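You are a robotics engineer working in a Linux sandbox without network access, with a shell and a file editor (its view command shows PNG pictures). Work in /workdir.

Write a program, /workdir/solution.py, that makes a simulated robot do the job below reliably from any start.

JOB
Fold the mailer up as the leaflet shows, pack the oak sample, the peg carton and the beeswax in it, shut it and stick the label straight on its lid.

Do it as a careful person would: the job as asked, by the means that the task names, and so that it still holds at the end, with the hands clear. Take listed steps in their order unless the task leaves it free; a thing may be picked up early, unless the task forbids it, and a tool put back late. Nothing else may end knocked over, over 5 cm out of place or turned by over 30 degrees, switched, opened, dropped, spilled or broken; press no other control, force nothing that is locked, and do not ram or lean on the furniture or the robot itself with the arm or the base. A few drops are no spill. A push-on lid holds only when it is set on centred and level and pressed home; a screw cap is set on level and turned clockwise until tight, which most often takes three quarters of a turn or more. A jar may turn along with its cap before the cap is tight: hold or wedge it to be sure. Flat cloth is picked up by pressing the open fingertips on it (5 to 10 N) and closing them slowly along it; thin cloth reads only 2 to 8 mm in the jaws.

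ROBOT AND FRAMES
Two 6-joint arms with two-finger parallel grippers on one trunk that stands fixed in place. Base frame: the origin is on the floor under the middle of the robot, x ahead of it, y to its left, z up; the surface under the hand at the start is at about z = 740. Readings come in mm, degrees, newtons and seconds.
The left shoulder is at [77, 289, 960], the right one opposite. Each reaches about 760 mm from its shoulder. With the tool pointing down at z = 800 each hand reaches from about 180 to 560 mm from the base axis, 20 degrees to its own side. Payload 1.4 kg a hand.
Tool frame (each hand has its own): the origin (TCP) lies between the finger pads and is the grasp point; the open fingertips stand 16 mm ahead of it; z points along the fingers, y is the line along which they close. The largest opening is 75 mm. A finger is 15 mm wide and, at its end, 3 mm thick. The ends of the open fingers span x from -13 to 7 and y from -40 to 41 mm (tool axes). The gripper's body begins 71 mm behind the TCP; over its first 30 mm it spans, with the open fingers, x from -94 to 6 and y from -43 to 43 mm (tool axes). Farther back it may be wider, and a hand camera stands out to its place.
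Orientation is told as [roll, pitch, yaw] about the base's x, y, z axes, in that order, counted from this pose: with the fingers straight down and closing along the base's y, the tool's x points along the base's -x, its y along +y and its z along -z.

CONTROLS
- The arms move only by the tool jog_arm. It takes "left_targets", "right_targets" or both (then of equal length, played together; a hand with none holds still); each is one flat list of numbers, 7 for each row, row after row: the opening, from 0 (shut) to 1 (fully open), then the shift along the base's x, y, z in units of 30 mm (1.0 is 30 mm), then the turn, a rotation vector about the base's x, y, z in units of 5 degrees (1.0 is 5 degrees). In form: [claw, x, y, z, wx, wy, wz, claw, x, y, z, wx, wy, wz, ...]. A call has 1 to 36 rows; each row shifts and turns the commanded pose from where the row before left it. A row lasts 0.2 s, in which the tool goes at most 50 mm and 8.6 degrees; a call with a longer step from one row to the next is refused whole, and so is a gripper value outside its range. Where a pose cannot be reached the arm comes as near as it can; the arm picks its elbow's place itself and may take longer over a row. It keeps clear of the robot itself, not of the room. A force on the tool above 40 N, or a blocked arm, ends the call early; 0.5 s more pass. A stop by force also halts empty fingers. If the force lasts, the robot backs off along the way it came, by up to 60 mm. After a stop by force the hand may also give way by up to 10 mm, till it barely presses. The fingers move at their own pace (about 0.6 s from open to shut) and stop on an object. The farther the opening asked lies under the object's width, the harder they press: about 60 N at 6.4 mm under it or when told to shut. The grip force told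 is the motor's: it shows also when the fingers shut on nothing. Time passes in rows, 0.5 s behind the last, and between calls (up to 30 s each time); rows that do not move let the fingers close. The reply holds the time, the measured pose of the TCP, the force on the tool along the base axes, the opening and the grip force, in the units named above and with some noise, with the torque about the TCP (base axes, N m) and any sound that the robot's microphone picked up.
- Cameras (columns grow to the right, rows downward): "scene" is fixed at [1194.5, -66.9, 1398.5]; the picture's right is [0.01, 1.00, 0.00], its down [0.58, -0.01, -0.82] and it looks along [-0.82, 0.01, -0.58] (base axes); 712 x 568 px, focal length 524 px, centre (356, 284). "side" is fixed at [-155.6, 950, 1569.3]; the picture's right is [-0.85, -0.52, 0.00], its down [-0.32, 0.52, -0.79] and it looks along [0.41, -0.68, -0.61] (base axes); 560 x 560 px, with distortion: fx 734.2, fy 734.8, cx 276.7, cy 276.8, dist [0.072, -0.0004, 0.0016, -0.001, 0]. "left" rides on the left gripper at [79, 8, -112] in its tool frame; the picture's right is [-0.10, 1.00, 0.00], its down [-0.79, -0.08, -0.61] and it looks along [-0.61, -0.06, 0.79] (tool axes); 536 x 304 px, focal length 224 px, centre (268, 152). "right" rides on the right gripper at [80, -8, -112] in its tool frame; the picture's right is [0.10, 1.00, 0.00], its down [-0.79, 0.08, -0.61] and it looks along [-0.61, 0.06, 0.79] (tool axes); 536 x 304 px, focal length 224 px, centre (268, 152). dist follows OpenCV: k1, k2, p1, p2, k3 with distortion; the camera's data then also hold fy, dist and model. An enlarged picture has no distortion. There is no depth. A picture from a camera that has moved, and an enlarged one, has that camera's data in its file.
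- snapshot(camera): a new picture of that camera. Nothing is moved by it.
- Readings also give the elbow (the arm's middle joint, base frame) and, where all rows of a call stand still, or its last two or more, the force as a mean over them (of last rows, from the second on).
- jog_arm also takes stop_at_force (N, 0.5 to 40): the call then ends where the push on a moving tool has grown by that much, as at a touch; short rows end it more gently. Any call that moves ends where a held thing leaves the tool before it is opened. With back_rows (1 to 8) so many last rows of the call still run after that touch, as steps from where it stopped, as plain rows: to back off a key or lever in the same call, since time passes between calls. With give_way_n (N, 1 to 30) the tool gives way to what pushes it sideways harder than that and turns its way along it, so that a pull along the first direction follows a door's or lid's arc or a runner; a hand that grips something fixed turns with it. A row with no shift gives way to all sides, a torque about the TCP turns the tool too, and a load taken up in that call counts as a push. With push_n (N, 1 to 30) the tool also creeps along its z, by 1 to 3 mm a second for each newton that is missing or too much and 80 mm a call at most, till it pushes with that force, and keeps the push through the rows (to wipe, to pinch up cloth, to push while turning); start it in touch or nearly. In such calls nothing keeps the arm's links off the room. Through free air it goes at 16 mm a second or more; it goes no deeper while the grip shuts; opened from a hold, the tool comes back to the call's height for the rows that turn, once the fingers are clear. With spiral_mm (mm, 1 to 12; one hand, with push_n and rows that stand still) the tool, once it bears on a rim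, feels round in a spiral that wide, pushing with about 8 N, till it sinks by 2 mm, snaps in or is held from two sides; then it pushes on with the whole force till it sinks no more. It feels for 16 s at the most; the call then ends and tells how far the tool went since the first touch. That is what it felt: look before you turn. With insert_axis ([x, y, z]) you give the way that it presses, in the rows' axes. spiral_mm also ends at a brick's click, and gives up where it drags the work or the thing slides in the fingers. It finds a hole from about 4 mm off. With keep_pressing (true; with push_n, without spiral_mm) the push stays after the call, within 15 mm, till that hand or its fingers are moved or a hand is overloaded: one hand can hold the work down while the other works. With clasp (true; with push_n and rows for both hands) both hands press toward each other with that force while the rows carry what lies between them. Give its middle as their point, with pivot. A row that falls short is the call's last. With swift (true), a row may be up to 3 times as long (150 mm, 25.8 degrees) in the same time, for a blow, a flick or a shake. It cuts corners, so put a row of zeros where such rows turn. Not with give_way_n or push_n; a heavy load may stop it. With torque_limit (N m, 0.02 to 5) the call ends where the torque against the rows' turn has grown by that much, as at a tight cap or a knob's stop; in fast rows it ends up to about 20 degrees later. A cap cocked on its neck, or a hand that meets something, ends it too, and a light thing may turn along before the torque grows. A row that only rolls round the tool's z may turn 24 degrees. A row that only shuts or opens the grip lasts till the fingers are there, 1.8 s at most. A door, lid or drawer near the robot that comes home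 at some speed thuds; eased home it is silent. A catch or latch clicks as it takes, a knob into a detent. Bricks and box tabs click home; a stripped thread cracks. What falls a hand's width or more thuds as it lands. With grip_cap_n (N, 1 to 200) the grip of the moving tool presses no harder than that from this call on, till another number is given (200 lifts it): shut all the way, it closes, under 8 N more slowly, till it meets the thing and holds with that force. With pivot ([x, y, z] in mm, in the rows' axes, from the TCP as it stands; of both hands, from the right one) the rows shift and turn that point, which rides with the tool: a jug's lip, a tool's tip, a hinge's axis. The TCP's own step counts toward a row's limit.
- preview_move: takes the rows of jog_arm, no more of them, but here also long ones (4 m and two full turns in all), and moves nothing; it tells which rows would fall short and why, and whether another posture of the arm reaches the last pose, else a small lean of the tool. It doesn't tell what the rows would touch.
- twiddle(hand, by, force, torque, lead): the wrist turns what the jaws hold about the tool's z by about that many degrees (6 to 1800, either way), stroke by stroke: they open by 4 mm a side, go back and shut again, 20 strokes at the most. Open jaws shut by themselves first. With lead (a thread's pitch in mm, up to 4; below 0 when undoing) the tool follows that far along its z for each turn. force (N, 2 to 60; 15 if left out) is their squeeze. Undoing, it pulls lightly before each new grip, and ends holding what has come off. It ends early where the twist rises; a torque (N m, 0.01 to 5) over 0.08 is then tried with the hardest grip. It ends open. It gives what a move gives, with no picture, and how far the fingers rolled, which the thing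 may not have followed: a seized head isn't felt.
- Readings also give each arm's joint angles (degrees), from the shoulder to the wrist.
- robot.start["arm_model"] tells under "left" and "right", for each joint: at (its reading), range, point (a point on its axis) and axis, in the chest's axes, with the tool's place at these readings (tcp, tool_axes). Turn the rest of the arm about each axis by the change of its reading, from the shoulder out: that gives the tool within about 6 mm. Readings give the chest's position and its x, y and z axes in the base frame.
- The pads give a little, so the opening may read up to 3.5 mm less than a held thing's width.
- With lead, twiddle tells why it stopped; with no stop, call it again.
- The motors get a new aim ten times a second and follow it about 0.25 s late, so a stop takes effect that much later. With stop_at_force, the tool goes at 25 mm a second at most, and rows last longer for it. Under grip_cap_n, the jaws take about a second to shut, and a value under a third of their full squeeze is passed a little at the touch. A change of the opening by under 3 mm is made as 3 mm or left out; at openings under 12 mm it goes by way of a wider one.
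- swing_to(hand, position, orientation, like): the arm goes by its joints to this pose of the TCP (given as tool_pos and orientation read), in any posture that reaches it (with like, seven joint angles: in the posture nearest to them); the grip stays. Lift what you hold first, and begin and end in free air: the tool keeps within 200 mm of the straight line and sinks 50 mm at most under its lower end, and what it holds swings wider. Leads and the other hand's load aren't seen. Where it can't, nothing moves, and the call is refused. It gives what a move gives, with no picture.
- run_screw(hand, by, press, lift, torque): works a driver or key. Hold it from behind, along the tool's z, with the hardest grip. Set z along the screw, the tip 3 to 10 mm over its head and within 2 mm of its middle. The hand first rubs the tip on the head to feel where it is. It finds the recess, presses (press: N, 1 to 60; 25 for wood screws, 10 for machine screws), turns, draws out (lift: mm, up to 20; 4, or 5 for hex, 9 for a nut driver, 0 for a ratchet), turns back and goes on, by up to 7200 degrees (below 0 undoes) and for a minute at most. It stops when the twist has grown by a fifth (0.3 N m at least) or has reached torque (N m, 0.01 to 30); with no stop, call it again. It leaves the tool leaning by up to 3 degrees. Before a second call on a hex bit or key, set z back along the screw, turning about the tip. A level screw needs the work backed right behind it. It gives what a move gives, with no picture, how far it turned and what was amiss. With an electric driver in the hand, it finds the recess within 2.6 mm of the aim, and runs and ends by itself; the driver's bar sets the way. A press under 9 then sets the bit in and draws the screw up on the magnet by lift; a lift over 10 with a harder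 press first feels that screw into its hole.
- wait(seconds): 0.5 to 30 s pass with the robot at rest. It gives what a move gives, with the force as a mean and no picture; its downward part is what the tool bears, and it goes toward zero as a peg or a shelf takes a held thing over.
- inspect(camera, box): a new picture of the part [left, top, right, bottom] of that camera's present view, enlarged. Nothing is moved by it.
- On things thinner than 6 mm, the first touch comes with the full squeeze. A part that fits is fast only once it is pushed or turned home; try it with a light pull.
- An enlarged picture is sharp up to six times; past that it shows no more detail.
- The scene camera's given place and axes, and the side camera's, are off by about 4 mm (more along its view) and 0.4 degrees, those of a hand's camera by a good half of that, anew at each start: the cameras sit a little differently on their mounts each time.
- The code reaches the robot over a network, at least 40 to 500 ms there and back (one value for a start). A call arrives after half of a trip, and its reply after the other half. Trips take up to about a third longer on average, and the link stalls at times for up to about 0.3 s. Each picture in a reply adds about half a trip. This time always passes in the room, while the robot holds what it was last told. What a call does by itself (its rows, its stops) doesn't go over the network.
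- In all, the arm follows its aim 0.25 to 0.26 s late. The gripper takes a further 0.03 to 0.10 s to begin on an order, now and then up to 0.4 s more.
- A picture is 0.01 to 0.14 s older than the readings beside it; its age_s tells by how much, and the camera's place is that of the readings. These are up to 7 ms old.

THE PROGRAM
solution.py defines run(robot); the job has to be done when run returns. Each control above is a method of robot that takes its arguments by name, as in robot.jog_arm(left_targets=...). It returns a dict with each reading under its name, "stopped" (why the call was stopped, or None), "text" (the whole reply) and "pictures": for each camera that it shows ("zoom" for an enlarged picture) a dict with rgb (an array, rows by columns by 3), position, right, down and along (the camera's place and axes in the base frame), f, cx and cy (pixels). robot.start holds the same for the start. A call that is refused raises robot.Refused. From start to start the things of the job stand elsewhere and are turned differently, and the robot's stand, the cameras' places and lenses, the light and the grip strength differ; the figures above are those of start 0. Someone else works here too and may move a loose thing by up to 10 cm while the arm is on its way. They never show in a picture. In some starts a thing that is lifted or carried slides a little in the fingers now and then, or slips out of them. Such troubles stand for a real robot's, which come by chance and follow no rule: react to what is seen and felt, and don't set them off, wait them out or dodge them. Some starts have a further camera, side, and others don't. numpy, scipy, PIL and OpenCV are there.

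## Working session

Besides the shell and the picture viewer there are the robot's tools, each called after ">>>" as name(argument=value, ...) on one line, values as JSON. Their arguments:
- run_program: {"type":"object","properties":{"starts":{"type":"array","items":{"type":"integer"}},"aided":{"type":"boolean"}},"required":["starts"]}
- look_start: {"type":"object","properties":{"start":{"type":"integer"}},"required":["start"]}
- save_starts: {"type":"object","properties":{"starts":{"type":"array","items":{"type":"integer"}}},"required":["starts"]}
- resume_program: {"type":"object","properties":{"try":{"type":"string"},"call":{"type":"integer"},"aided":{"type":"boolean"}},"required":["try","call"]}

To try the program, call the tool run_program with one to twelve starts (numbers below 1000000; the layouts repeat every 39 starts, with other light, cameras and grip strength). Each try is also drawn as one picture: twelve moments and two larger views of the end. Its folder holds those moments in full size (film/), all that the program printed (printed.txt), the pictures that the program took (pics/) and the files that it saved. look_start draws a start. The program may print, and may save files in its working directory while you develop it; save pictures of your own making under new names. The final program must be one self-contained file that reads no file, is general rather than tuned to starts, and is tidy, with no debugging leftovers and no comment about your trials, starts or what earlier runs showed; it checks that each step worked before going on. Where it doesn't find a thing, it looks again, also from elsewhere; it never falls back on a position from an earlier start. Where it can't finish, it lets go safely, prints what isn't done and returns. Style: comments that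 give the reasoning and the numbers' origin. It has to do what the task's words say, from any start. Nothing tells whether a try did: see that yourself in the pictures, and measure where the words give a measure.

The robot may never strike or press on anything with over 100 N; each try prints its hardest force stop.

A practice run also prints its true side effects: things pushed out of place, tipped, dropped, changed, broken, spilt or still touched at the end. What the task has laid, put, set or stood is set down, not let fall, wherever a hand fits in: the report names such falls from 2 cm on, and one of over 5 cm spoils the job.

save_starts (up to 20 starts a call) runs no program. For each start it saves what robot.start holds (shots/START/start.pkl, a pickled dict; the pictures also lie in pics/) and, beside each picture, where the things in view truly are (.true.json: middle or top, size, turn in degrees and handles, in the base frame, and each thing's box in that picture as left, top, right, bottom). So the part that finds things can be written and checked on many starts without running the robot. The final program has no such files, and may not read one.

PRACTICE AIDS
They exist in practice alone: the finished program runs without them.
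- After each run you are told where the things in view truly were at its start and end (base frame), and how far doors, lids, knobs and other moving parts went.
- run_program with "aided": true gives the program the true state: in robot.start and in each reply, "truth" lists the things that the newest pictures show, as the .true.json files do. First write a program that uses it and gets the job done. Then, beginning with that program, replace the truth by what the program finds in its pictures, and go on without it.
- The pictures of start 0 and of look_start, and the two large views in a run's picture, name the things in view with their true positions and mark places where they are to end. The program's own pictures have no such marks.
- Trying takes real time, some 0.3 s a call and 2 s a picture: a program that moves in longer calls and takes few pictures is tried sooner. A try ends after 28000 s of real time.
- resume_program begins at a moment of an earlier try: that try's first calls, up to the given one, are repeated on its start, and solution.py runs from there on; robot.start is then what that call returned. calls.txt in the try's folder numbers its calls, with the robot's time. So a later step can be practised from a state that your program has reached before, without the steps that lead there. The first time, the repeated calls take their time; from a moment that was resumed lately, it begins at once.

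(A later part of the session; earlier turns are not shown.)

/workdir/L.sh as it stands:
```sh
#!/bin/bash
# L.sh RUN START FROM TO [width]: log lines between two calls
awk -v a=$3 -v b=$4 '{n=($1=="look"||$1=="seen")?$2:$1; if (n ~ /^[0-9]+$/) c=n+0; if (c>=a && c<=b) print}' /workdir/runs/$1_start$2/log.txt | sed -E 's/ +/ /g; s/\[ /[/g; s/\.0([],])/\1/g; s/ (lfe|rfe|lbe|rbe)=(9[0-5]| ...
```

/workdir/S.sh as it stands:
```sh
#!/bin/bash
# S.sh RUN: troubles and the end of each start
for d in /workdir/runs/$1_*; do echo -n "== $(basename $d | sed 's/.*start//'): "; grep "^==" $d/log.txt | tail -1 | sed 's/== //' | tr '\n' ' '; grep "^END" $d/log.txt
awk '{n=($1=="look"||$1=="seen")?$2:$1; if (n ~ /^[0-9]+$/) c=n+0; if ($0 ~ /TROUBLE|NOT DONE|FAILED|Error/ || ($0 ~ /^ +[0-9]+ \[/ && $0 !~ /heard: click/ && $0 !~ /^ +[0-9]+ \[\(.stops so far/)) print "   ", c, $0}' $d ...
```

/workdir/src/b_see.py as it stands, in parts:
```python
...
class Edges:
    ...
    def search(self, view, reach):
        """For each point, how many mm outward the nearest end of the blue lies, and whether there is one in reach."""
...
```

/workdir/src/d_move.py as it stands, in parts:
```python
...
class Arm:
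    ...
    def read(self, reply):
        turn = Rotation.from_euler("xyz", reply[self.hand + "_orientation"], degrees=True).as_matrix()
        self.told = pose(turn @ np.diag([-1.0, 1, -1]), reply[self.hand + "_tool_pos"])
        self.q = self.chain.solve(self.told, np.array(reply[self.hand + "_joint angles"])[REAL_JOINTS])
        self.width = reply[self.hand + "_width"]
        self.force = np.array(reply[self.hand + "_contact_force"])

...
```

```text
truly, at the start (base frame, mm): mailer middle [274.0, 74.0, 741.0], turned -98.0 degrees; oak sample middle [531.0, 344.0, 748.0], turned 32.0 degrees; mailer inside top [278.0, 74.0, 743.0], turned -98.0 degrees; peg carton middle [364.0, 389.0, 748.0], turned 76.0 degrees; beeswax middle [230.0, 462.0, 748.0], turned -140.0 degrees; label middle [418.0, -251.0, 815.0], turned -119.0 degrees; mailer right outer wall middle [256.0, -52.0, 741.0], turned to -0.0 degrees (shut 90.0, open 0.0); mailer left inner wall middle [303.0, 275.0, 741.0], turned to 0.0 degrees (shut 90.0, open 0.0); mailer right back ear middle [349.0, -54.0, 741.0], turned to 0.0 degrees (shut 90.0, open 0.0); mailer right wall top middle [251.0, -90.0, 741.0], turned to 0.0 degrees (shut 90.0, open 0.0); mailer left wall top middle [298.0, 239.0, 741.0], turned to 0.0 degrees (shut 90.0, open 0.0); mailer back wall middle [367.0, 61.0, 741.0], turned to -0.0 degrees (shut 90.0, open 0.0); mailer right inner wall middle [245.0, -127.0, 741.0], turned to 0.0 degrees (shut 90.0, open 0.0); mailer right front ear middle [166.0, -28.0, 741.0], turned to -0.0 degrees (shut 90.0, open 0.0); mailer left outer wall middle [292.0, 201.0, 741.0], turned to -0.0 degrees (shut 90.0, open 0.0); mailer left front ear middle [199.0, 203.0, 741.0], turned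 to -0.0 degrees (shut 90.0, open 0.0)
truly, at the end (base frame, mm): mailer middle [407.0, -30.0, 741.0], turned -104.0 degrees; oak sample middle [386.0, -25.0, 751.0], turned -92.0 degrees; peg carton middle [393.0, -26.0, 767.0], turned 88.0 degrees; beeswax middle [444.0, 16.0, 770.0], turned 80.0 degrees; label middle [418.0, -251.0, 815.0], turned -119.0 degrees; mailer right wall top middle [385.0, -118.0, 811.0], turned to 81.2 degrees (shut 90.0, open 0.0); mailer right lid wing middle [417.0, -115.0, 867.0], turned to 93.9 degrees (shut 90.0, open 0.0); mailer right outer wall middle [384.0, -121.0, 776.0], turned to 89.7 degrees (shut 90.0, open 0.0); label feeder middle [447.0, -267.0, 777.0], turned -119.0 degrees; mailer right inner wall middle [386.0, -114.0, 778.0], turned to 98.1 degrees (shut 90.0, open 0.0); mailer left wall top middle [429.0, 57.0, 810.0], turned to 93.8 degrees (shut 90.0, open 0.0); mailer left outer wall middle [430.0, 60.0, 776.0], turned to 89.6 degrees (shut 90.0, open 0.0); mailer left inner wall middle [428.0, 54.0, 776.0], turned to 85.6 degrees (shut 90.0, open 0.0); mailer left lid wing middle [465.0, 55.0, 867.0], turned to 53.8 degrees (shut 90.0, open 0.0); mailer front wall middle [350.0, -16.0, 776.0], turned to 91.1 degrees (shut 90.0, open 0.0); mailer lid middle [461.0, -44.0, 868.0], turned to 3.1 degrees (shut 90.0, open 0.0)
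truly, parts that move: mailer right outer wall turns from 90 (shut) to 0 (open) degrees: -0 at the start, -3.7 to 90.4 on the way, 89.7 at the end; mailer left inner wall turns from 90 (shut) to 0 (open) degrees: 0 at the start, -1 to 103.4 on the way, 85.6 at the end; mailer right back ear turns from 90 (shut) to 0 (open) degrees: 0 at the start, 0 to 172 on the way, 89.5 at the end; mailer right wall top turns from 90 (shut) to 0 (open) degrees: 0 at the start, -1 to 98 on the way, 81.2 at the end; mailer left wall top turns from 90 (shut) to 0 (open) degrees: 0 at the start, -1.3 to 98.2 on the way, 93.8 at the end; mailer back wall turns from 90 (shut) to 0 (open) degrees: -0 at the start, -0.4 to 92.3 on the way, 90 at the end; mailer right inner wall turns from 90 (shut) to 0 (open) degrees: 0 at the start, -0.6 to 103.1 on the way, 98.1 at the end; mailer right front ear turns from 90 (shut) to 0 (open) degrees: -0 at the start, -0 to 172 on the way, 89.5 at the end

start 31: the program ran to its end; ended at 1025 s after 606 calls; force stops 0; side effects: none; picture: runs/066_start31/film.png
truly, at the start (base frame, mm): mailer middle [394.0, 48.0, 741.0], turned -79.0 degrees; oak sample middle [285.0, 352.0, 748.0], turned -131.0 degrees; mailer inside top [398.0, 49.0, 743.0], turned -79.0 degrees; peg carton middle [518.0, 383.0, 748.0], turned 2.0 degrees; beeswax middle [306.0, 510.0, 748.0], turned 87.0 degrees; label middle [270.0, -305.0, 815.0], turned -92.0 degrees; label feeder middle [303.0, -305.0, 777.0], turned -92.0 degrees; mailer left inner wall middle [354.0, 247.0, 741.0], turned to 0.0 degrees (shut 90.0, open 0.0); mailer left wall top middle [361.0, 210.0, 741.0], turned to 0.0 degrees (shut 90.0, open 0.0); mailer left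 front ear middle [281.0, 144.0, 741.0], turned to -0.0 degrees (shut 90.0, open 0.0); mailer left outer wall middle [369.0, 173.0, 741.0], turned to -0.0 degrees (shut 90.0, open 0.0); mailer left back ear middle [462.0, 180.0, 741.0], turned to 0.0 degrees (shut 90.0, open 0.0); mailer right inner wall middle [434.0, -151.0, 741.0], turned to 0.0 degrees (shut 90.0, open 0.0); mailer front wall middle [303.0, 29.0, 741.0], turned to 0.0 degrees (shut 90.0, open 0.0); mailer right wall top middle [427.0, -115.0, 741.0], turned to 0.0 degrees (shut 90.0, open 0.0); mailer right front ear middle [327.0, -84.0, 741.0], turned to -0.0 degrees (shut 90.0, open 0.0)
truly, at the end (base frame, mm): label middle [391.0, -21.0, 810.0], turned -90.0 degrees; mailer right wall top middle [392.0, -86.0, 811.0], turned to 87.2 degrees (shut 90.0, open 0.0); mailer left wall top middle [392.0, 94.0, 811.0], turned to 89.4 degrees (shut 90.0, open 0.0); mailer right outer wall middle [392.0, -89.0, 776.0], turned to 89.6 degrees (shut 90.0, open 0.0); mailer left outer wall middle [391.0, 98.0, 776.0], turned to 89.6 degrees (shut 90.0, open 0.0); mailer right inner wall middle [392.0, -82.0, 777.0], turned to 92.2 degrees (shut 90.0, open 0.0); mailer left inner wall middle [392.0, 91.0, 777.0], turned to 90.0 degrees (shut 90.0, open 0.0); mailer left lid wing middle [393.0, 84.0, 783.0], turned to 94.2 degrees (shut 90.0, open 0.0); label feeder middle [303.0, -305.0, 777.0], turned -92.0 degrees; mailer lid middle [392.0, 4.0, 808.0], turned to 91.1 degrees (shut 90.0, open 0.0); mailer front wall middle [332.0, 4.0, 776.0], turned to 89.3 degrees (shut 90.0, open 0.0); mailer back wall middle [450.0, 4.0, 776.0], turned to 91.1 degrees (shut 90.0, open 0.0); mailer leaflet middle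 [709.0, 415.0, 873.0], turned -90.0 degrees
truly, parts that move: mailer left inner wall turns from 90 (shut) to 0 (open) degrees: 0 at the start, -0.4 to 104.1 on the way, 90 at the end; mailer left wall top turns from 90 (shut) to 0 (open) degrees: 0 at the start, -0.7 to 98 on the way, 89.4 at the end; mailer left front ear turns from 90 (shut) to 0 (open) degrees: -0 at the start, -0 to 172 on the way, 89.5 at the end; mailer left outer wall turns from 90 (shut) to 0 (open) degrees: -0 at the start, -3.5 to 90.4 on the way, 89.6 at the end; mailer left back ear turns from 90 (shut) to 0 (open) degrees: 0 at the start, 0 to 172 on the way, 89.5 at the end; mailer right inner wall turns from 90 (shut) to 0 (open) degrees: 0 at the start, -0.6 to 108.7 on the way, 92.2 at the end; mailer front wall turns from 90 (shut) to 0 (open) degrees: 0 at the start, -0.7 to 92.3 on the way, 89.3 at the end; mailer right wall top turns from 90 (shut) to 0 (open) degrees: 0 at the start, -1 to 96.9 on the way, 87.2 at the end

start 33: the program ran to its end; ended at 1058 s after 662 calls; force stops 0; side effects: none; picture: runs/066_start33/film.png
truly, at the start (base frame, mm): mailer middle [329.0, 106.0, 741.0], turned -94.0 degrees; oak sample middle [513.0, 364.0, 748.0], turned -117.0 degrees; mailer inside top [333.0, 106.0, 743.0], turned -94.0 degrees; peg carton middle [286.0, 431.0, 748.0], turned 68.0 degrees; beeswax middle [215.0, 317.0, 748.0], turned -179.0 degrees; label middle [466.0, -242.0, 815.0], turned -79.0 degrees; mailer right front ear middle [228.0, -3.0, 741.0], turned to -0.0 degrees (shut 90.0, open 0.0); mailer right outer wall middle [319.0, -22.0, 741.0], turned to -0.0 degrees (shut 90.0, open 0.0); mailer right wall top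 middle [316.0, -59.0, 741.0], turned to 0.0 degrees (shut 90.0, open 0.0); mailer right inner wall middle [313.0, -97.0, 741.0], turned to 0.0 degrees (shut 90.0, open 0.0); mailer front wall middle [236.0, 113.0, 741.0], turned to 0.0 degrees (shut 90.0, open 0.0); mailer right back ear middle [411.0, -17.0, 741.0], turned to 0.0 degrees (shut 90.0, open 0.0); mailer left wall top middle [341.0, 271.0, 741.0], turned to 0.0 degrees (shut 90.0, open 0.0); mailer left front ear middle [246.0, 229.0, 741.0], turned to -0.0 degrees (shut 90.0, open 0.0); mailer left inner wall middle [344.0, 308.0, 741.0], turned to 0.0 degrees (shut 90.0, open 0.0); mailer left outer wall middle [338.0, 234.0, 741.0], turned to -0.0 degrees (shut 90.0, open 0.0)
truly, at the end (base frame, mm): label middle [388.0, -23.0, 810.0], turned -92.0 degrees; mailer left wall top middle [392.0, 91.0, 810.0], turned to 93.1 degrees (shut 90.0, open 0.0); mailer right wall top middle [387.0, -89.0, 811.0], turned to 87.9 degrees (shut 90.0, open 0.0); mailer left outer wall middle [392.0, 94.0, 776.0], turned to 89.6 degrees (shut 90.0, open 0.0); mailer right outer wall middle [387.0, -93.0, 776.0], turned to 89.6 degrees (shut 90.0, open 0.0); mailer left inner wall middle [392.0, 87.0, 776.0], turned to 86.3 degrees (shut 90.0, open 0.0); mailer left lid wing middle [393.0, 82.0, 783.0], turned to 92.1 degrees (shut 90.0, open 0.0); mailer right inner wall middle [387.0, -86.0, 777.0], turned to 91.5 degrees (shut 90.0, open 0.0); label feeder middle [498.0, -236.0, 777.0], turned -79.0 degrees; mailer lid middle [390.0, 1.0, 808.0], turned to 91.2 degrees (shut 90.0, open 0.0); mailer front wall middle [330.0, 2.0, 776.0], turned to 89.3 degrees (shut 90.0, open 0.0); mailer leaflet middle [699.0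, 397.0, 873.0], turned -93.0 degrees
truly, parts that move: mailer right front ear turns from 90 (shut) to 0 (open) degrees: -0 at the start, -0 to 172 on the way, 89.5 at the end; mailer right outer wall turns from 90 (shut) to 0 (open) degrees: -0 at the start, -3.7 to 90.4 on the way, 89.6 at the end; mailer right wall top turns from 90 (shut) to 0 (open) degrees: 0 at the start, -1 to 98.2 on the way, 87.9 at the end; mailer right inner wall turns from 90 (shut) to 0 (open) degrees: 0 at the start, -0.6 to 105 on the way, 91.5 at the end; mailer front wall turns from 90 (shut) to 0 (open) degrees: 0 at the start, -1.4 to 92.3 on the way, 89.3 at the end; mailer right back ear turns from 90 (shut) to 0 (open) degrees: 0 at the start, 0 to 172 on the way, 89.5 at the end; mailer left wall top turns from 90 (shut) to 0 (open) degrees: 0 at the start, -1.1 to 98.1 on the way, 93.1 at the end; mailer left front ear turns from 90 (shut) to 0 (open) degrees: -0 at the start, -0 to 172 on the way, 89.5 at the end
```

```bash
cd /workdir && cp -r src bak/src_066 && ./S.sh 066 150 8
```

```text
== 16: crease the front wall done at call 292 t=409 END 446 660.5 cpu 36 wall 1124 MB 220
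 388 388 ['stopped in row 4 (right hand): the held thing left the tool; the commanded pose is now the measured one', ('stopped in row 4 (right hand)',
 394 TROUBLE raise the walls and roll the right side the mailer has been moved
 413 TROUBLE raise the walls and roll the right side the card is not in the jaws
 426 TROUBLE raise the walls and roll the right side the card is not in the jaws
 439 TROUBLE raise the walls and roll the right side the card is not in the jaws
 446 FAILED raise the walls and roll the right side could not raise the walls and roll the right side
== 20: stick the label done at call 719 t=1364 END 719 1364.5 cpu 40 wall 2128 MB 294
 435 435 ['stopped in row 3 (left hand): the held thing left the tool; the commanded pose is now the measured one', ('stopped in row 3 (left hand)', '
 490 490 ['stopped in row 5 (left hand): the held thing left the tool; the commanded pose is now the measured one', ('stopped in row 5 (left hand)', '
 490 TROUBLE pack stopped in row 5 (left hand): the held thing left the tool; the commanded pose is now the measured one
== 22: stick the label done at call 635 t=993 END 635 992.7 cpu 33 wall 1666 MB 219
== 23: stick the label done at call 678 t=1212 END 678 1212.4 cpu 37 wall 1953 MB 287
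== 24: stick the label done at call 653 t=1105 END 653 1105.2 cpu 38 wall 1885 MB 290
== 25: stick the label done at call 610 t=1113 END 610 1113.3 cpu 33 wall 1964 MB 237
 346 346 ['stopped in row 5 (left hand): the force on the tool passed its limit at 40 N (the readings are from after the stop); the commanded pose is 
== 26: stick the label done at call 670 t=1183 END 670 1183.2 cpu 34 wall 1941 MB 220
== 28: stick the label done at call 635 t=1015 END 635 1015.0 cpu 33 wall 1741 MB 325
== 29: stick the label done at call 645 t=1094 END 645 1094.1 cpu 38 wall 1842 MB 220
 621 621 ['right hand out of reach, approached as far as the arm can: row 3 (row 3: the arm would meet the other arm; short by 4.0 mm and 7.0 degrees)
 622 622 ['right hand out of reach, approached as far as the arm can: row 1 (row 1: the arm would meet the other arm; short by 4.0 mm and 7.0 degrees)
 622 TROUBLE press the label on a pose is out of reach
 624 624 ['right hand out of reach, approached as far as the arm can: row 1 (row 1: the arm would meet the other arm; short by 3.0 mm and 1.0 degrees)
== 30: fold the right wing done at call 582 t=993 END 702 1208.7 cpu 46 wall 1974 MB 271
 614 TROUBLE fold the left wing the mailer has been moved
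 628 TROUBLE fold the left wing the card is not in the jaws
 677 TROUBLE fold the left wing the mailer has been moved
 688 688 ['the left forearm leant on something, up to 6 N', ('the left forearm leant on something, up to 6 N', '')]
 689 689 ['the left forearm leant on something, up to 6 N', ('the left forearm leant on something, up to 6 N', '')]
 690 690 ['the left forearm leant on something, up to 5 N', ('the left forearm leant on something, up to 5 N', '')]
 691 691 ['the left forearm leant on something, up to 4 N', ('the left forearm leant on something, up to 4 N', '')]
 691 TROUBLE fold the left wing the card is not in the jaws
== 31: stick the label done at call 606 t=1025 END 606 1024.8 cpu 32 wall 1774 MB 256
 590 590 ['the right forearm leant on something, up to 15 N', ('the right forearm leant on something, up to 15 N', '')]
== 33: stick the label done at call 662 t=1058 END 662 1057.5 cpu 38 wall 1738 MB 281
```

```bash
cd /workdir && cat src/j_fold.py | sed -n 95,342p
```

```text
        self.press(hand, *[self.pad(hand, "outer", a, 13, np.interp(a, (30, 75), (3, 0)), 1.2) for a in steps(22, 60, 10)[1:]], speed=70, rest=1)
        self.show("top", hand, other)
        back = [self.pad(hand, "outer", a, 13) for a in steps(60, 20)]
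        self.press(hand, *back, back[-1].but(44).moved(shift(8)), speed=120)
        self.stand_by(hand)
        self.press(other, holding(102, 0, 4), speed=100)
        self.unpinch(other)
        self.park(hand)
        self.world.expect(f"{hand} outer", 24, 4)
        self.survey({f"{hand} outer": (0, 40), f"{hand} front ear": (80, 105)}, 8)

    def pinching(self, wall, angle, lean, width=0.0, press=0.0, turn=0.0):
        """The jaws round the corner of an ear; they push toward the wall's crease (`press`) and round it (`turn`)."""
        s = TOWARD[wall]
        point = apply(hinge(wall, angle), (88.5, s * 106, 44.5))
        radius = unit((point - (0, s * 59, CARD / 2)) * (0, 1, 1))
        return aim(point, -90, (0, lean), width, turn * np.cross(s * X, radius) - press * radius, (0, 0, 10))

    def raise_front(self, hand):
        """Sets the front wall upright by its ear. The lid leaves no room to turn the hand with it, so the ear turns
        between jaws that barely press."""
        rest = self.angle("front")

        def pinching(angle):
            turn = np.interp(angle, (rest - 10, 10 + 1.8 * rest), (0, 5.5))
            return self.pinching("front", angle, np.interp(angle, (rest, 91), (-24, -12)), 0, 0, turn)

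        self.pinch(hand, pinching(rest), 4)
        self.press(hand, *[pinching(a) for a in steps(rest, 95, 10)], speed=60); self.show("front", hand)
        self.press(hand, pinching(95).moved(shift(z=-6)).but(force=-12 * Z), rest=1); self.show("up", hand)
        self.world.expect("front", 90, 3)

    def stroke(self, hand, wall, last, lean):
        """Turns a wall on to `last` degrees by a firm grip on its ear, taken with the given lean, and keeps hold of it.
        The hand turns with the wall and presses down beside the crease, so that the blank needs no other hold."""
        first, s = self.angle(wall), TOWARD[wall]

        def turned(angle, force, torque=300.0):
            tool = self.pinching(wall, first, lean).moved(hinge(wall, angle - first)).tool
            return Aim(tool, 0, -force * Z, apply(inverse(tool), (88.5, s * (59 - torque / force), 0)))

        self.pinch(hand, self.pinching(wall, first, lean), 200)
        if self.arms[OTHER[hand]].aim.width == 0:
            self.press(hand, turned(first, 4, 150), speed=60)
            self.unpinch(OTHER[hand])
        self.press(hand, *[turned(a, np.interp(a, (30, 90), (4, 10))) for a in steps(first, last, 8)[1:]], speed=50, rest=1)
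        self.show(f"{wall} {last}", hand)
        self.world.expect(wall, last - 1, 2)
        self.survey({wall: (last - 15, last + 5)}, 8)

    def crease_front(self):
        if self.angle("front") < 20:
            self.stroke("right", "front", 33, -5)
        self.stroke("left", "front", 70, -16)
        self.stroke("right", "front", 94, -20)
        self.unpinch("right")
        self.world.expect("front", 45, 4)
        self.survey({"front": (20, 70)}, 6)

    def bend_lid_back(self, hand):
        def pushing(angle, force):
            frame = self.panel(hand, "lid", {"lid": angle})
            return touch(apply(frame, (68, 215, CARD)), -frame[:3, 2], -34, (16, -26), 0, -force * frame[:3, 2])

        near = pushing(0, 0).moved(shift(y=-20))
        self.move(hand, near.moved(shift(60, -30, 20)), near)
        self.press(hand, *[pushing(a, 2) for a in steps(0, -66)], speed=80, rest=1); self.show("bent", hand, OTHER[hand])
        self.press(hand, *[pushing(a, 0) for a in steps(-66, -15)], near, near.moved(shift(60, -30, 0)), speed=170)
        self.park(hand)
        self.world.expect("lid", -32, 4)
        self.survey({"lid": (-50, 5), "back": (50, 70)}, 6)

    def astride(self, tilt, force=0.0, height=66.7, swing=0.0):
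        """The open fingers on the top edges of both ears, or with a tilt on the back one alone."""
        level = aim((86.5, 0, height), 0, (20, 0), 68, at=(-0.7, 0, 16.3))
        tilted = level.moved(spin(Z, swing, (86.5, 36.5, 0)) @ spin(-X, tilt, (0, 36.5, height)))
        return Aim(tilted.tool, 68, -force * Z, (-0.7, -36.5 if tilt else -3, 16.3))

    def close_walls(self, hand):
        """The other hand takes over the back wall, and then the front wall too, so that this one is free for the roll."""
        other, walls = OTHER[hand], {"back": (60, 95), "front": (40, 95), "lid": (-60, 0)}
        down = self.astride(9)
        self.move(other, down.moved(shift(20, -10, 50)), down.moved(shift(z=8)), within=1.5)
        self.press(other, down, self.astride(9, 16), speed=40, rest=1); self.show("landed", other)
        self.unpinch(hand); self.show("alone", other)
        self.survey(walls, 4)
        # The fingertip may slip off either side of the ear's edge.
        for swing in (0, -3, 3):
            self.require(self.angle("back") > 80, "the back wall has slipped")
            self.press(other, self.astride(9, 16, swing=swing), speed=30)
            self.raise_front(hand)
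            both = self.astride(0, 22, swing=swing)
            self.press(other, both, speed=30, rest=1); self.show("both", other)
            self.unpinch(hand); self.show("alone", other)
            # Against their stops the walls lean in by 2 degrees and bar the roll; 7 mm more between them leave it room.
            self.press(other, both.but(63), rest=1); self.show("closed", other)
            self.press(other, both.but(70), rest=1); self.show("spread", other)
            self.survey(walls, 4)
            if min(self.angle("back"), self.angle("front")) > 80:
                return
        raise Hindered("the front wall did not stay up")

    def rolled(self, hand, outer, top, inner):
        return self.panel(hand, "right inner", {"right outer": outer, "right top": top, "right inner": inner})

    def curl(self, hand):
        """Takes a side flap up and over the ears with the back of the inner finger, which ends inside the box."""
        def pushing(outer, top, inner, force):
            frame = self.rolled(hand, outer, top, inner)
            lean = blend(outer + top + inner - 90, (0, 66, 90, 180), (24, 20, 20, 0), (-6, -18, -18, -8))
            point = apply(frame, (np.interp(inner, (0, 90), (221, 211)), -19, 0))
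            width = OPEN if top < 90 else (np.interp(inner, (60, 90), (101, 96)) - point[0]) / cos(lean[0])
            return touch(point, frame[:3, 2], -90, lean, width, force * frame[:3, 2], 1)

        def lifting(outer, force):
            width = np.interp(outer, (45, 90), (10, OPEN))
            return hooked(self.rolled(hand, outer, 0, 0), (235.3, -12), -X, -90, (24, -6), (0, width / 2 + 4.5, 16.3), 14,
                          force * np.interp(outer, (40, 75), (1.5, 0)), force, width)

        rest, bent = self.angle(f"{hand} outer"), self.angle(f"{hand} top") + self.angle(f"{hand} inner") - 90
        if bent < -50:
            near = lifting(rest, 0).moved(shift(8))
            self.move(hand, near.moved(shift(10, 0, 40)), near, within=2)
            self.press(hand, *[lifting(a, np.interp(a, (rest, 85), (0.5, 1.3))) for a in steps(rest, 90)], speed=70); self.show("upright", hand)
            self.press(hand, *[pushing(90, a, 0, 2.5) for a in steps(15, 90)], speed=70); self.show("level", hand)
        else:
            # A roll that has sprung open would land on the ears, unless the outer finger first sets its wall upright.
            astride = pushing(90, 90, 0, 0).moved(shift(-4, 0, 6))
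            path = [astride.but(force=-3 * X).moved(hinge("right outer", a - 90)) for a in steps(rest - 8, 90, 8)]
            near = path[0].but(force=NOTHING)
            self.move(hand, near.drawn_back(50).moved(shift(z=40)), near.drawn_back(50), near, within=2)
            self.press(hand, *path, speed=50); self.show("upright again", hand)
        self.press(hand, *[pushing(90, 90, a, 3) for a in steps(0, 45, 10)[1:]], speed=50); self.show("45", hand)
        self.press(hand, *[pushing(90, 90, a, np.interp(a, (45, 80), (3, 0))) for a in steps(45, 72, 10)[1:]], speed=50); self.show("72", hand)

    def squeeze_side(self, hand):
        """Shuts the jaws on the outer and inner wall, and then draws the inner one down till its tabs are in their slots."""
        def jaws(lean, height=31, down=3):
            return aim((88.5, -19, height), -90, (lean, -8), 0, -down * Z)

        # The tabs scrape on the floor. Rolling the squeezing hand outward draws the inner wall up by the 2 mm they need.
        for lean, grip in ((0, 18), (13, 25), (13, 200), (0, 200), (13, 200), (0, 200)):
            self.press(hand, jaws(lean), rest=5, grip_cap_n=grip); self.show(f"pinched {lean}", hand)
            if self.arms[hand].width < 11:
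                # The jaws make no small changes, so the light, sliding grip is reached by way of the hardest.
                self.press(hand, jaws(0), rest=2, grip_cap_n=200)
                self.press(hand, jaws(0), rest=3, grip_cap_n=8)
                self.press(hand, jaws(-5, 26, 18), speed=25, rest=2); self.show("drawn down", hand)
                if self.locked(hand):
                    break
                self.press(hand, jaws(0, 26, 0), rest=1)
                self.press(hand, jaws(0).but(16), rest=1, grip_cap_n=200)
        self.press(hand, jaws(0, 22, 0), speed=100, rest=1)
        self.press(hand, jaws(0, 22, 0).but(32), rest=3, grip_cap_n=200); self.show("opened", hand)
        self.move(hand, aim((89.7, -19, 35), -90, (0, -8), 32), aim((89.7, -34, 114), -90, (0, -8), 32))

    def roll_side(self, hand):
        """Each of the two tabs clicks as it takes. Till then only friction holds the roll, and it may spring open."""
        (creases,) = roll_ranges(hand)
        for _ in range(4):
            if self.angle(creases[0]) < 80:
                self.curled[hand] = self.clicks
                self.curl(hand)
            else:
                self.move(hand, *[aim((89.7, -19, z), -90, (0, -8), 32) for z in (110, 31)], within=2)
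            self.squeeze_side(hand)
            for crease in creases:
                self.world.expect(crease, 90, 0.5)
            self.survey(() if self.locked(hand) else roll_ranges(hand), 3, [hand])
            if self.angle(creases[0]) > 80:
                down = aim((87, 0, 72), -90, (0, -8), 0)
                self.move(hand, down.moved(shift(z=25)), down.moved(shift(z=7)), within=1.5)
                self.press(hand, down.but(force=-13 * Z), speed=30, rest=2); self.show("home", hand)
                self.press(hand, down, speed=100)
                if self.locked(hand):
                    for crease in creases:
                        self.world.expect(crease, 90, 0.5)
                    return self.park(hand)
                self.move(hand, down.moved(shift(10, -20, 50)).but(OPEN))
                self.survey(roll_ranges(hand), 3, [hand])
        raise Hindered(f"the {hand} tabs did not click home")

    def hold_side(self, hand, height, inward):
        on = self.astride(0, 0, height)
        self.move(hand, on.moved(shift(z=35)), on.moved(shift(z=9)), within=2)
        self.press(hand, on, on.but(force=(-inward, 0, -22)), speed=60); self.show("holds", hand)

    def raise_walls(self):
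        """Raises the back and front walls, and locks them with the right side's roll."""
        if self.past("back", 75) and self.past("front", 75):
            # An unlocked roll keeps them nearly upright by its friction.
            self.hold_side("left", 66.7, 0)
        else:
            if self.angle("back") < 20:
                self.stroke("right", "back", 32, -6)
            self.stroke("left", "back", 63, -6)
            if self.angle("lid") > -22:
                self.bend_lid_back("right")
            self.stroke("right", "back", 94, -6)
            self.close_walls("right")
        self.roll_side("right")
        self.let_go("left")
        self.survey()

    def roll_left(self):
        # The wall's top is right over the floor's edge; only a push toward the middle keeps the box from tipping.
        self.hold_side("right", 73, 6)
        self.roll_side("left")
        self.let_go("right")
        self.survey()

    def drag(self, goal):
        """Takes the mailer to a lie by a rolled side wall, or else by an upright ear."""
        change, choices = lying(goal) @ inverse(self.world.floor()), []
        for hand in HANDS:
            if self.angle(f"{hand} inner") > 80:
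                handles = [(aim((89.7, -19, 45), -90, (0, -8)), 12)]
            else:
                handles = [(self.pinching(wall, self.angle(wall), -5 - 0.3 * self.angle(wall)), CARD)
                           for wall in TOWARD if self.angle(f"{hand} {wall} ear") > 80]
            for handle, thickness in handles:
                tool = self.placed(hand, [handle])[0].tool
                margin = self.hand_margins(hand, np.array([tool, change @ tool]), self.room.feeder(), 34).min()
                choices.append((min(margin, 1) + thickness / 50 + min(margin, 3) / 100, hand, handle, thickness))
        _, hand, handle, thickness = max(choices, key=lambda choice: choice[0])
        self.stand_by(OTHER[hand])
        self.pinch(hand, handle, 200 if thickness == CARD else 25, thickness)
        self.insist(hand, [self.arms[hand].aim.moved(change).but(force=-1 * Z)], speed=60); self.show("dragged", hand)
        self.world.reset(self.world.at["mailer"], goal, (3, 3, 1.5))
        self.unpinch(hand)
        self.park(*HANDS)
        self.survey((), 20)

    def bend(self, what, action, crease, least, ranges):
        """A step that is done when a crease rests past `least` degrees."""
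        return Step(what, action, partial(self.past, crease, least), ranges)

    def ear_steps(self):
        return [self.bend(f"fold the {hand} {ear}", partial(self.fold_ear, hand, ear), f"{hand} {ear}", 80, {f"{hand} {ear}": (0, 100)})
                for hand in ("right", "left") for ear in ("back ear", "front ear")]

    def box_steps(self):
        return [*(self.bend(f"crease the {hand} flap", partial(self.crease_flap, hand), f"{hand} outer", 14, {f"{hand} outer": (0, 40)})
                  for hand in ("right", "left")),
                self.bend("crease the front wall", self.crease_front, "front", 38, {"front": (0, 70)}),
                Step("raise the walls and roll the right side", self.raise_walls, partial(self.locked, "right"),
                     {"back": (0, 95), "front": (20, 95), "lid": (-50, 5), **roll_ranges("right")}),
                Step("roll the left side", self.roll_left, partial(self.locked, "left"), roll_ranges("left"))]
```

```bash
cd /workdir && ./L.sh 066 16 330 414 230 | awk '!(/look/ && p==$2) {print} {p=$2}' | head -50
```

```text
334 t=477 landed: l [-89 31 64] err[-2 -5 -3] w67.6 g0 F[-3 -2 18] M=393,-81,741,-86,0 row=19 low=18
338 t=484 alone: l [-89 31 64] err[-2 -5 -3] w67.6 g0 F[-1 -1 19] M=393,-81,742,-86,0 low=18 bw=92 li=-31
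 look 340 201/350 [387.3 -79.5 -85.3] fr=45 ba=92 li=-30 ro=21 lo=20 | M=393,-81,742,-86,0 low=18 bw=92 li=-31
346 t=495 pinched: r [88 -59 66] err[0 3 1] w3.1 g4 F[1 1 4] M=393,-81,741,-86,0 low=18 row=19 fw=47
347 t=497 front: r [90 -5 46] err[2 7 1] w2.9 g3 F[2 -6 5] M=395,-82,741,-85,0 row=19 low=18 fw=89
348 t=498 up: r [89 -12 30] err[0 0 -9] w2.9 g4 F[1 2 6] M=393,-82,741,-85,0 row=19 low=18 fw=86
349 t=500 both: l [-90 3 65] err[-3 0 -2] w67.4 g0 F[0 3 19] M=391,-82,741,-86,0 row=19 low=18 fw=88
353 t=506 alone: l [-92 4 65] err[-5 1 -2] w67.4 g0 F[1 2 19] M=391,-82,743,-86,1 low=18 bw=83 fw=88
354 t=508 closed: l [-93 3 64] err[-6 0 -3] w63.0 g0 F[1 3 20] M=391,-82,743,-86,1 lbe=86 lfe=86 low=18 bw=85 fw=90
355 t=509 spread: l [-92 4 65] err[-5 1 -2] w69.7 g0 F[0 1 20] M=391,-82,742,-86,0 lbe=84 lfe=86 low=18 bw=81 fw=88
 look 357 187/374 [382.4 -78.7 -85.5] fr=90 ba=82 li=-31 ro=21 lo=20 | M=391,-82,742,-86,0 lbe=84 lfe=86 low=18 bw=81 fw=88
359 t=516 upright: r [91 -11 130] err[-4 1 0] w75.0 g0 F[2 9 -1] M=390,-82,742,-87,0 riw=6 lbe=84 lfe=85 rwt=7 low=18 row=85
360 t=519 level: r [37 -20 73] err[2 -1 -2] w71.0 g0 F[1 0 3] M=390,-82,741,-87,0 rwt=60 riw=36 row=90 lbe=83 lfe=84 low=18 fw=89
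361 t=521 45: r [54 -20 39] err[4 -1 -1] w49.8 g0 F[1 -2 4] M=390,-82,741,-87,0 riw=64 row=88 rwt=76 lbe=82 lfe=84 low=18 fw=89
362 t=522 72: r [67 -19 33] err[-2 0 3] w27.9 g1 F[2 -7 2] M=390,-82,741,-87,0 riw=82 row=89 rwt=74 lbe=82 lfe=84 low=18 fw=89
363 t=524 pinched 0: r [89 -20 31] err[0 -1 0] w12.4 g13 F[3 1 4] M=390,-82,741,-87,0 riw=106 row=90 rwt=69 lbe=82 lfe=83 low=18 fw=89
364 t=526 pinched 13: r [92 -19 31] err[4 0 0] w13.7 g28 F[-6 5 3] M=390,-85,741,-86,0 riw=117 row=90 rwt=57 lbe=80 lfe=79 low=18 fw=89
365 t=528 pinched 13: r [93 -19 31] err[5 0 0] w13.0 g56 F[-6 4 3] M=390,-85,741,-86,0 riw=117 row=90 rwt=58 lbe=80 lfe=79 low=18 fw=89
366 t=531 pinched 0: r [93 -19 30] err[4 0 -1] w8.4 g56 F[3 -3 4] M=390,-85,742,-86,0 riw=112 row=90 rwt=68 lbe=80 lfe=79 low=18 fw=89
369 t=535 drawn down: r [93 -22 22] err[5 -3 -4] w10.5 g10 F[6 0 14] M=390,-85,741,-86,0 riw=112 row=90 rwt=68 lbe=80 lfe=78 low=18 fw=89
372 t=541 pinched 13: r [109 -22 23] err[21 -3 -8] w9.7 g57 F[-7 6 0] M=386,-101,741,-84,0 row=90 riw=116 rwt=64 lbe=52 lfe=77 low=14 fw=89
375 t=546 drawn down: r [105 -34 18] err[16 -15 -8] w12.6 g8 F[7 -1 13] M=381,-97,741,-87,0 row=90 riw=111 rwt=69 lbe=44 lfe=77 low=8
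378 t=551 pinched 0: r [104 -28 28] err[16 -9 -3] w9.0 g57 F[0 -1 0] M=382,-98,752,-86,7 row=90 riw=115 rwt=65 lbe=43 lfe=77 low=7
381 t=556 drawn down: r [102 -35 12] err[14 -16 -14] w10.1 g12 F[8 -4 10] M=379,-97,745,-88,2 row=90 riw=115 rwt=65 lbe=38 lfe=77 low=5
385 t=561 opened: r [95 -28 22] err[7 -9 0] w31.7 g0 F[1 -2 3] M=381,-98,751,-87,6 row=89 riw=104 lbe=35 rwt=60 lfe=77 low=6
 look 387 25/270 [383. -79.3 -85.4] fr=90 ba=82 li=-31 ro=74 rt=75 ri=75 lo=20 | M=381,-104,771,-82,18 rwt=40 riw=79 row=88 lbe=39 low=18 lfe=77
 388 ['stopped in row 4 (right hand): the held thing left the tool; the commanded pose is now the measured one', ('stopped in row 4 (right hand)', 'the held thing left the tool; the commanded pose is now the measured one')]
391 t=570 home: r [74 -15 57] err[-13 -15 -15] w0.0 g44 F[-1 0 11] M=389,-135,741,-39,0 riw=63 rwt=32 lbe=2 rfe=145 fw=67 row=107 rbe=110
 look 394 37/315 [387. -86.4 -75.7] fr=90 ba=82 li=-31 ro=62 rt=3 ri=3 lo=20 | M=393,-140,755,-39,13 lbe=2 fw=50 riw=64 low=11 rwt=37 row=56
TROUBLE raise the walls and roll the right side the mailer has been moved
 look 403 4/282 [273.8 -125.1 -71.2] fr=80 ba=25 li=-28 ro=90 rt=90 ri=90 lo=20 | M=393,-140,755,-39,13 fw=50 rwt=37 riw=64 row=56 lbe=2 lfe=77
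 look 407 32/1251 [281.9 -123.8 -70.3] fr=96 ba=23 li=-23 ro=90 rt=90 ri=90 lo=20 | M=393,-140,755,-39,13 fw=50 rwt=37 riw=64 row=56 lbe=2 lfe=77
413 t=604 pinched: l [-89 85 59] err[0 -2 0] w0.0 g39 F[0 0 -2] M=393,-140,755,-39,13 lbe=2 low=11 bw=34 lfe=77 li=-29 fw=50
TROUBLE raise the walls and roll the right side the card is not in the jaws
```

```bash
cd /workdir && cat > t64.py <<'F'
import glob,re,sys
for d in sorted(glob.glob('runs/06[126]_*')):
    L=open(d+'/log.txt').read().split('\n'); out=[]; 
    def g(l,k):
        m=re.search(r' '+k+r'=(-?\d+)',l.split('M=')[-1] if 'M=' in l else l); return m[1] if m else '--'
    n=0; on=False
    for i,l in enumerate(L):
        if ' landed:' in l: out.append('land'+re.sub(r' +',' ',re.search(r'err(\[.*?\])',l)[1]))
        if ' spread:' in l:
            lk=[x for x in L[i:i+8] if ' look ' in x][-1:]
            e=re.search(r'fr=(\d+) ba=(\d+)',lk[0]) if lk else None
            out.append('spr'+re.sub(r' +',' ',re.search(r'err(\[.*?\])',l)[1])+f" bw={g(l,'bw')} fw={g(l,'fw')} lbe={g(l,'lbe')} lfe={g(l,'lfe')} est b{e[2] if e else ''} f{e[1] if e else ''}"); on=True
        if on and re.search(r'pinched \d+:',l): n+=1
        if on and l.startswith('== raise'): on=False
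    print(d[5:].replace('_start','/'),' '.join(out),'pinches',n)
F
python3 t64.py
```

```text
061/0 land[-5 -4 -2] spr[-6 -8 -2] bw=89 fw=88 lbe=88 lfe=88 est b89 f89 pinches 4
061/1 land[-2 -4 -2] spr[-3 -5 -2] bw=90 fw=89 lbe=88 lfe=89 est b92 f89 pinches 4
061/10 land[-2 -2 -1] spr[-5 -4 0] bw=89 fw=89 lbe=90 lfe=89 est b91 f90 pinches 4
061/11 land[-1 -2 -1] spr[-1 -3 0] bw=90 fw=90 lbe=88 lfe=89 est b90 f90 pinches 4
061/12 land[-1 -2 -1] spr[-4 -1 -1] bw=88 fw=89 lbe=87 lfe=89 est b90 f92 pinches 4
061/2 land[-2 -2 -1] spr[-2 -1 0] bw=88 fw=89 lbe=90 lfe=89 est b89 f89 pinches 3
061/3  pinches 0
061/36 land[-2 -4 -2] spr[-4 -1 -2] bw=89 fw=90 lbe=88 lfe=89 est b90 f90 pinches 3
061/4 land[-2 -3 -1] spr[-3 -5 1] bw=89 fw=89 lbe=90 lfe=88 est b89 f89 pinches 4
061/5 land[-1 -2 -1] spr[-1 -3 0] bw=89 fw=88 lbe=88 lfe=89 est b89 f89 pinches 4
061/6 land[-1 -1 0] spr[-1 -2 0] bw=88 fw=90 lbe=88 lfe=90 est b88 f90 pinches 4
061/8 land[-1 2 1] spr[1 7 2] bw=88 fw=90 lbe=88 lfe=91 est b87 f90 pinches 4
062/13 land[-1 -1 -1] spr[-3 -1 0] bw=89 fw=90 lbe=88 lfe=88 est b90 f90 pinches 4
062/14 land[1 1 0] spr[2 3 3] bw=87 fw=90 lbe=90 lfe=90 est b87 f90 pinches 4
062/15 land[0 0 1] spr[-1 2 1] bw=88 fw=90 lbe=89 lfe=89 est b88 f90 pinches 4
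062/16 land[-2 -7 -4] spr[-4 -6 -4] bw=90 fw=89 lbe=89 lfe=88 est b92 f89 pinches 4
062/17 land[-2 -1 -1] spr[-1 1 1] bw=89 fw=88 lbe=88 lfe=90 est b89 f89 pinches 4
062/18 land[-2 -2 -2] spr[-4 -3 -1] bw=87 fw=89 lbe=89 lfe=89 est b88 f90 pinches 4
062/19 land[-1 -1 0] spr[-3 -2 2] bw=88 fw=90 lbe=89 lfe=89 est b88 f90 pinches 4
062/21 land[-1 -3 -2] spr[-2 -6 -2] bw=88 fw=89 lbe=90 lfe=87 est b90 f89 pinches 4
062/22 land[-4 -3 -2] spr[-3 -2 -2] bw=88 fw=90 lbe=88 lfe=89 est b88 f90 pinches 4
062/23 land[ 0 0 -1] spr[1 2 0] bw=88 fw=90 lbe=87 lfe=90 est b89 f91 pinches 4
062/7 land[-2 -3 -2] spr[-3 -4 -1] bw=89 fw=89 lbe=89 lfe=88 est b91 f89 pinches 4
062/9 land[-1 -2 -2] spr[-1 -2 0] bw=88 fw=89 lbe=88 lfe=88 est b88 f89 pinches 4
066/16 land[-2 -5 -3] spr[-5 1 -2] bw=81 fw=88 lbe=84 lfe=86 est b82 f90 pinches 6
066/20 land[-1 -2 -2] spr[-7 -4 -2] bw=90 fw=89 lbe=88 lfe=87 est b90 f89 pinches 4
066/22 land[-1 0 0] spr[-3 1 0] bw=87 fw=90 lbe=89 lfe=87 est b87 f90 pinches 4
066/23 land[-1 -2 -2] spr[ 0 -5 0] bw=87 fw=89 lbe=90 lfe=87 est b89 f90 pinches 4
066/24 land[-3 -2 -3] spr[-4 -1 -2] bw=87 fw=90 lbe=89 lfe=87 est b89 f90 pinches 4
066/25 land[-3 -3 -2] spr[-3 -5 0] bw=88 fw=89 lbe=89 lfe=88 est b88 f89 pinches 4
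066/26 land[-1 -4 -2] spr[-3 -3 -2] bw=89 fw=89 lbe=89 lfe=90 est b90 f89 pinches 4
066/28 land[-1 -4 -1] spr[-1 -4 -1] bw=89 fw=89 lbe=89 lfe=89 est b88 f90 pinches 4
066/29 land[-2 1 0] spr[-3 2 1] bw=88 fw=90 lbe=90 lfe=89 est b88 f90 pinches 4
066/30 land[ 0 -1 -1] spr[ 0 -1 1] bw=87 fw=90 lbe=90 lfe=88 est b87 f90 pinches 4
066/31 land[1 1 1] spr[0 2 2] bw=87 fw=91 lbe=89 lfe=90 est b87 f91 pinches 4
066/33 land[-1 -1 -3] spr[-3 -1 -3] bw=89 fw=89 lbe=87 lfe=88 est b91 f91 pinches 4
```

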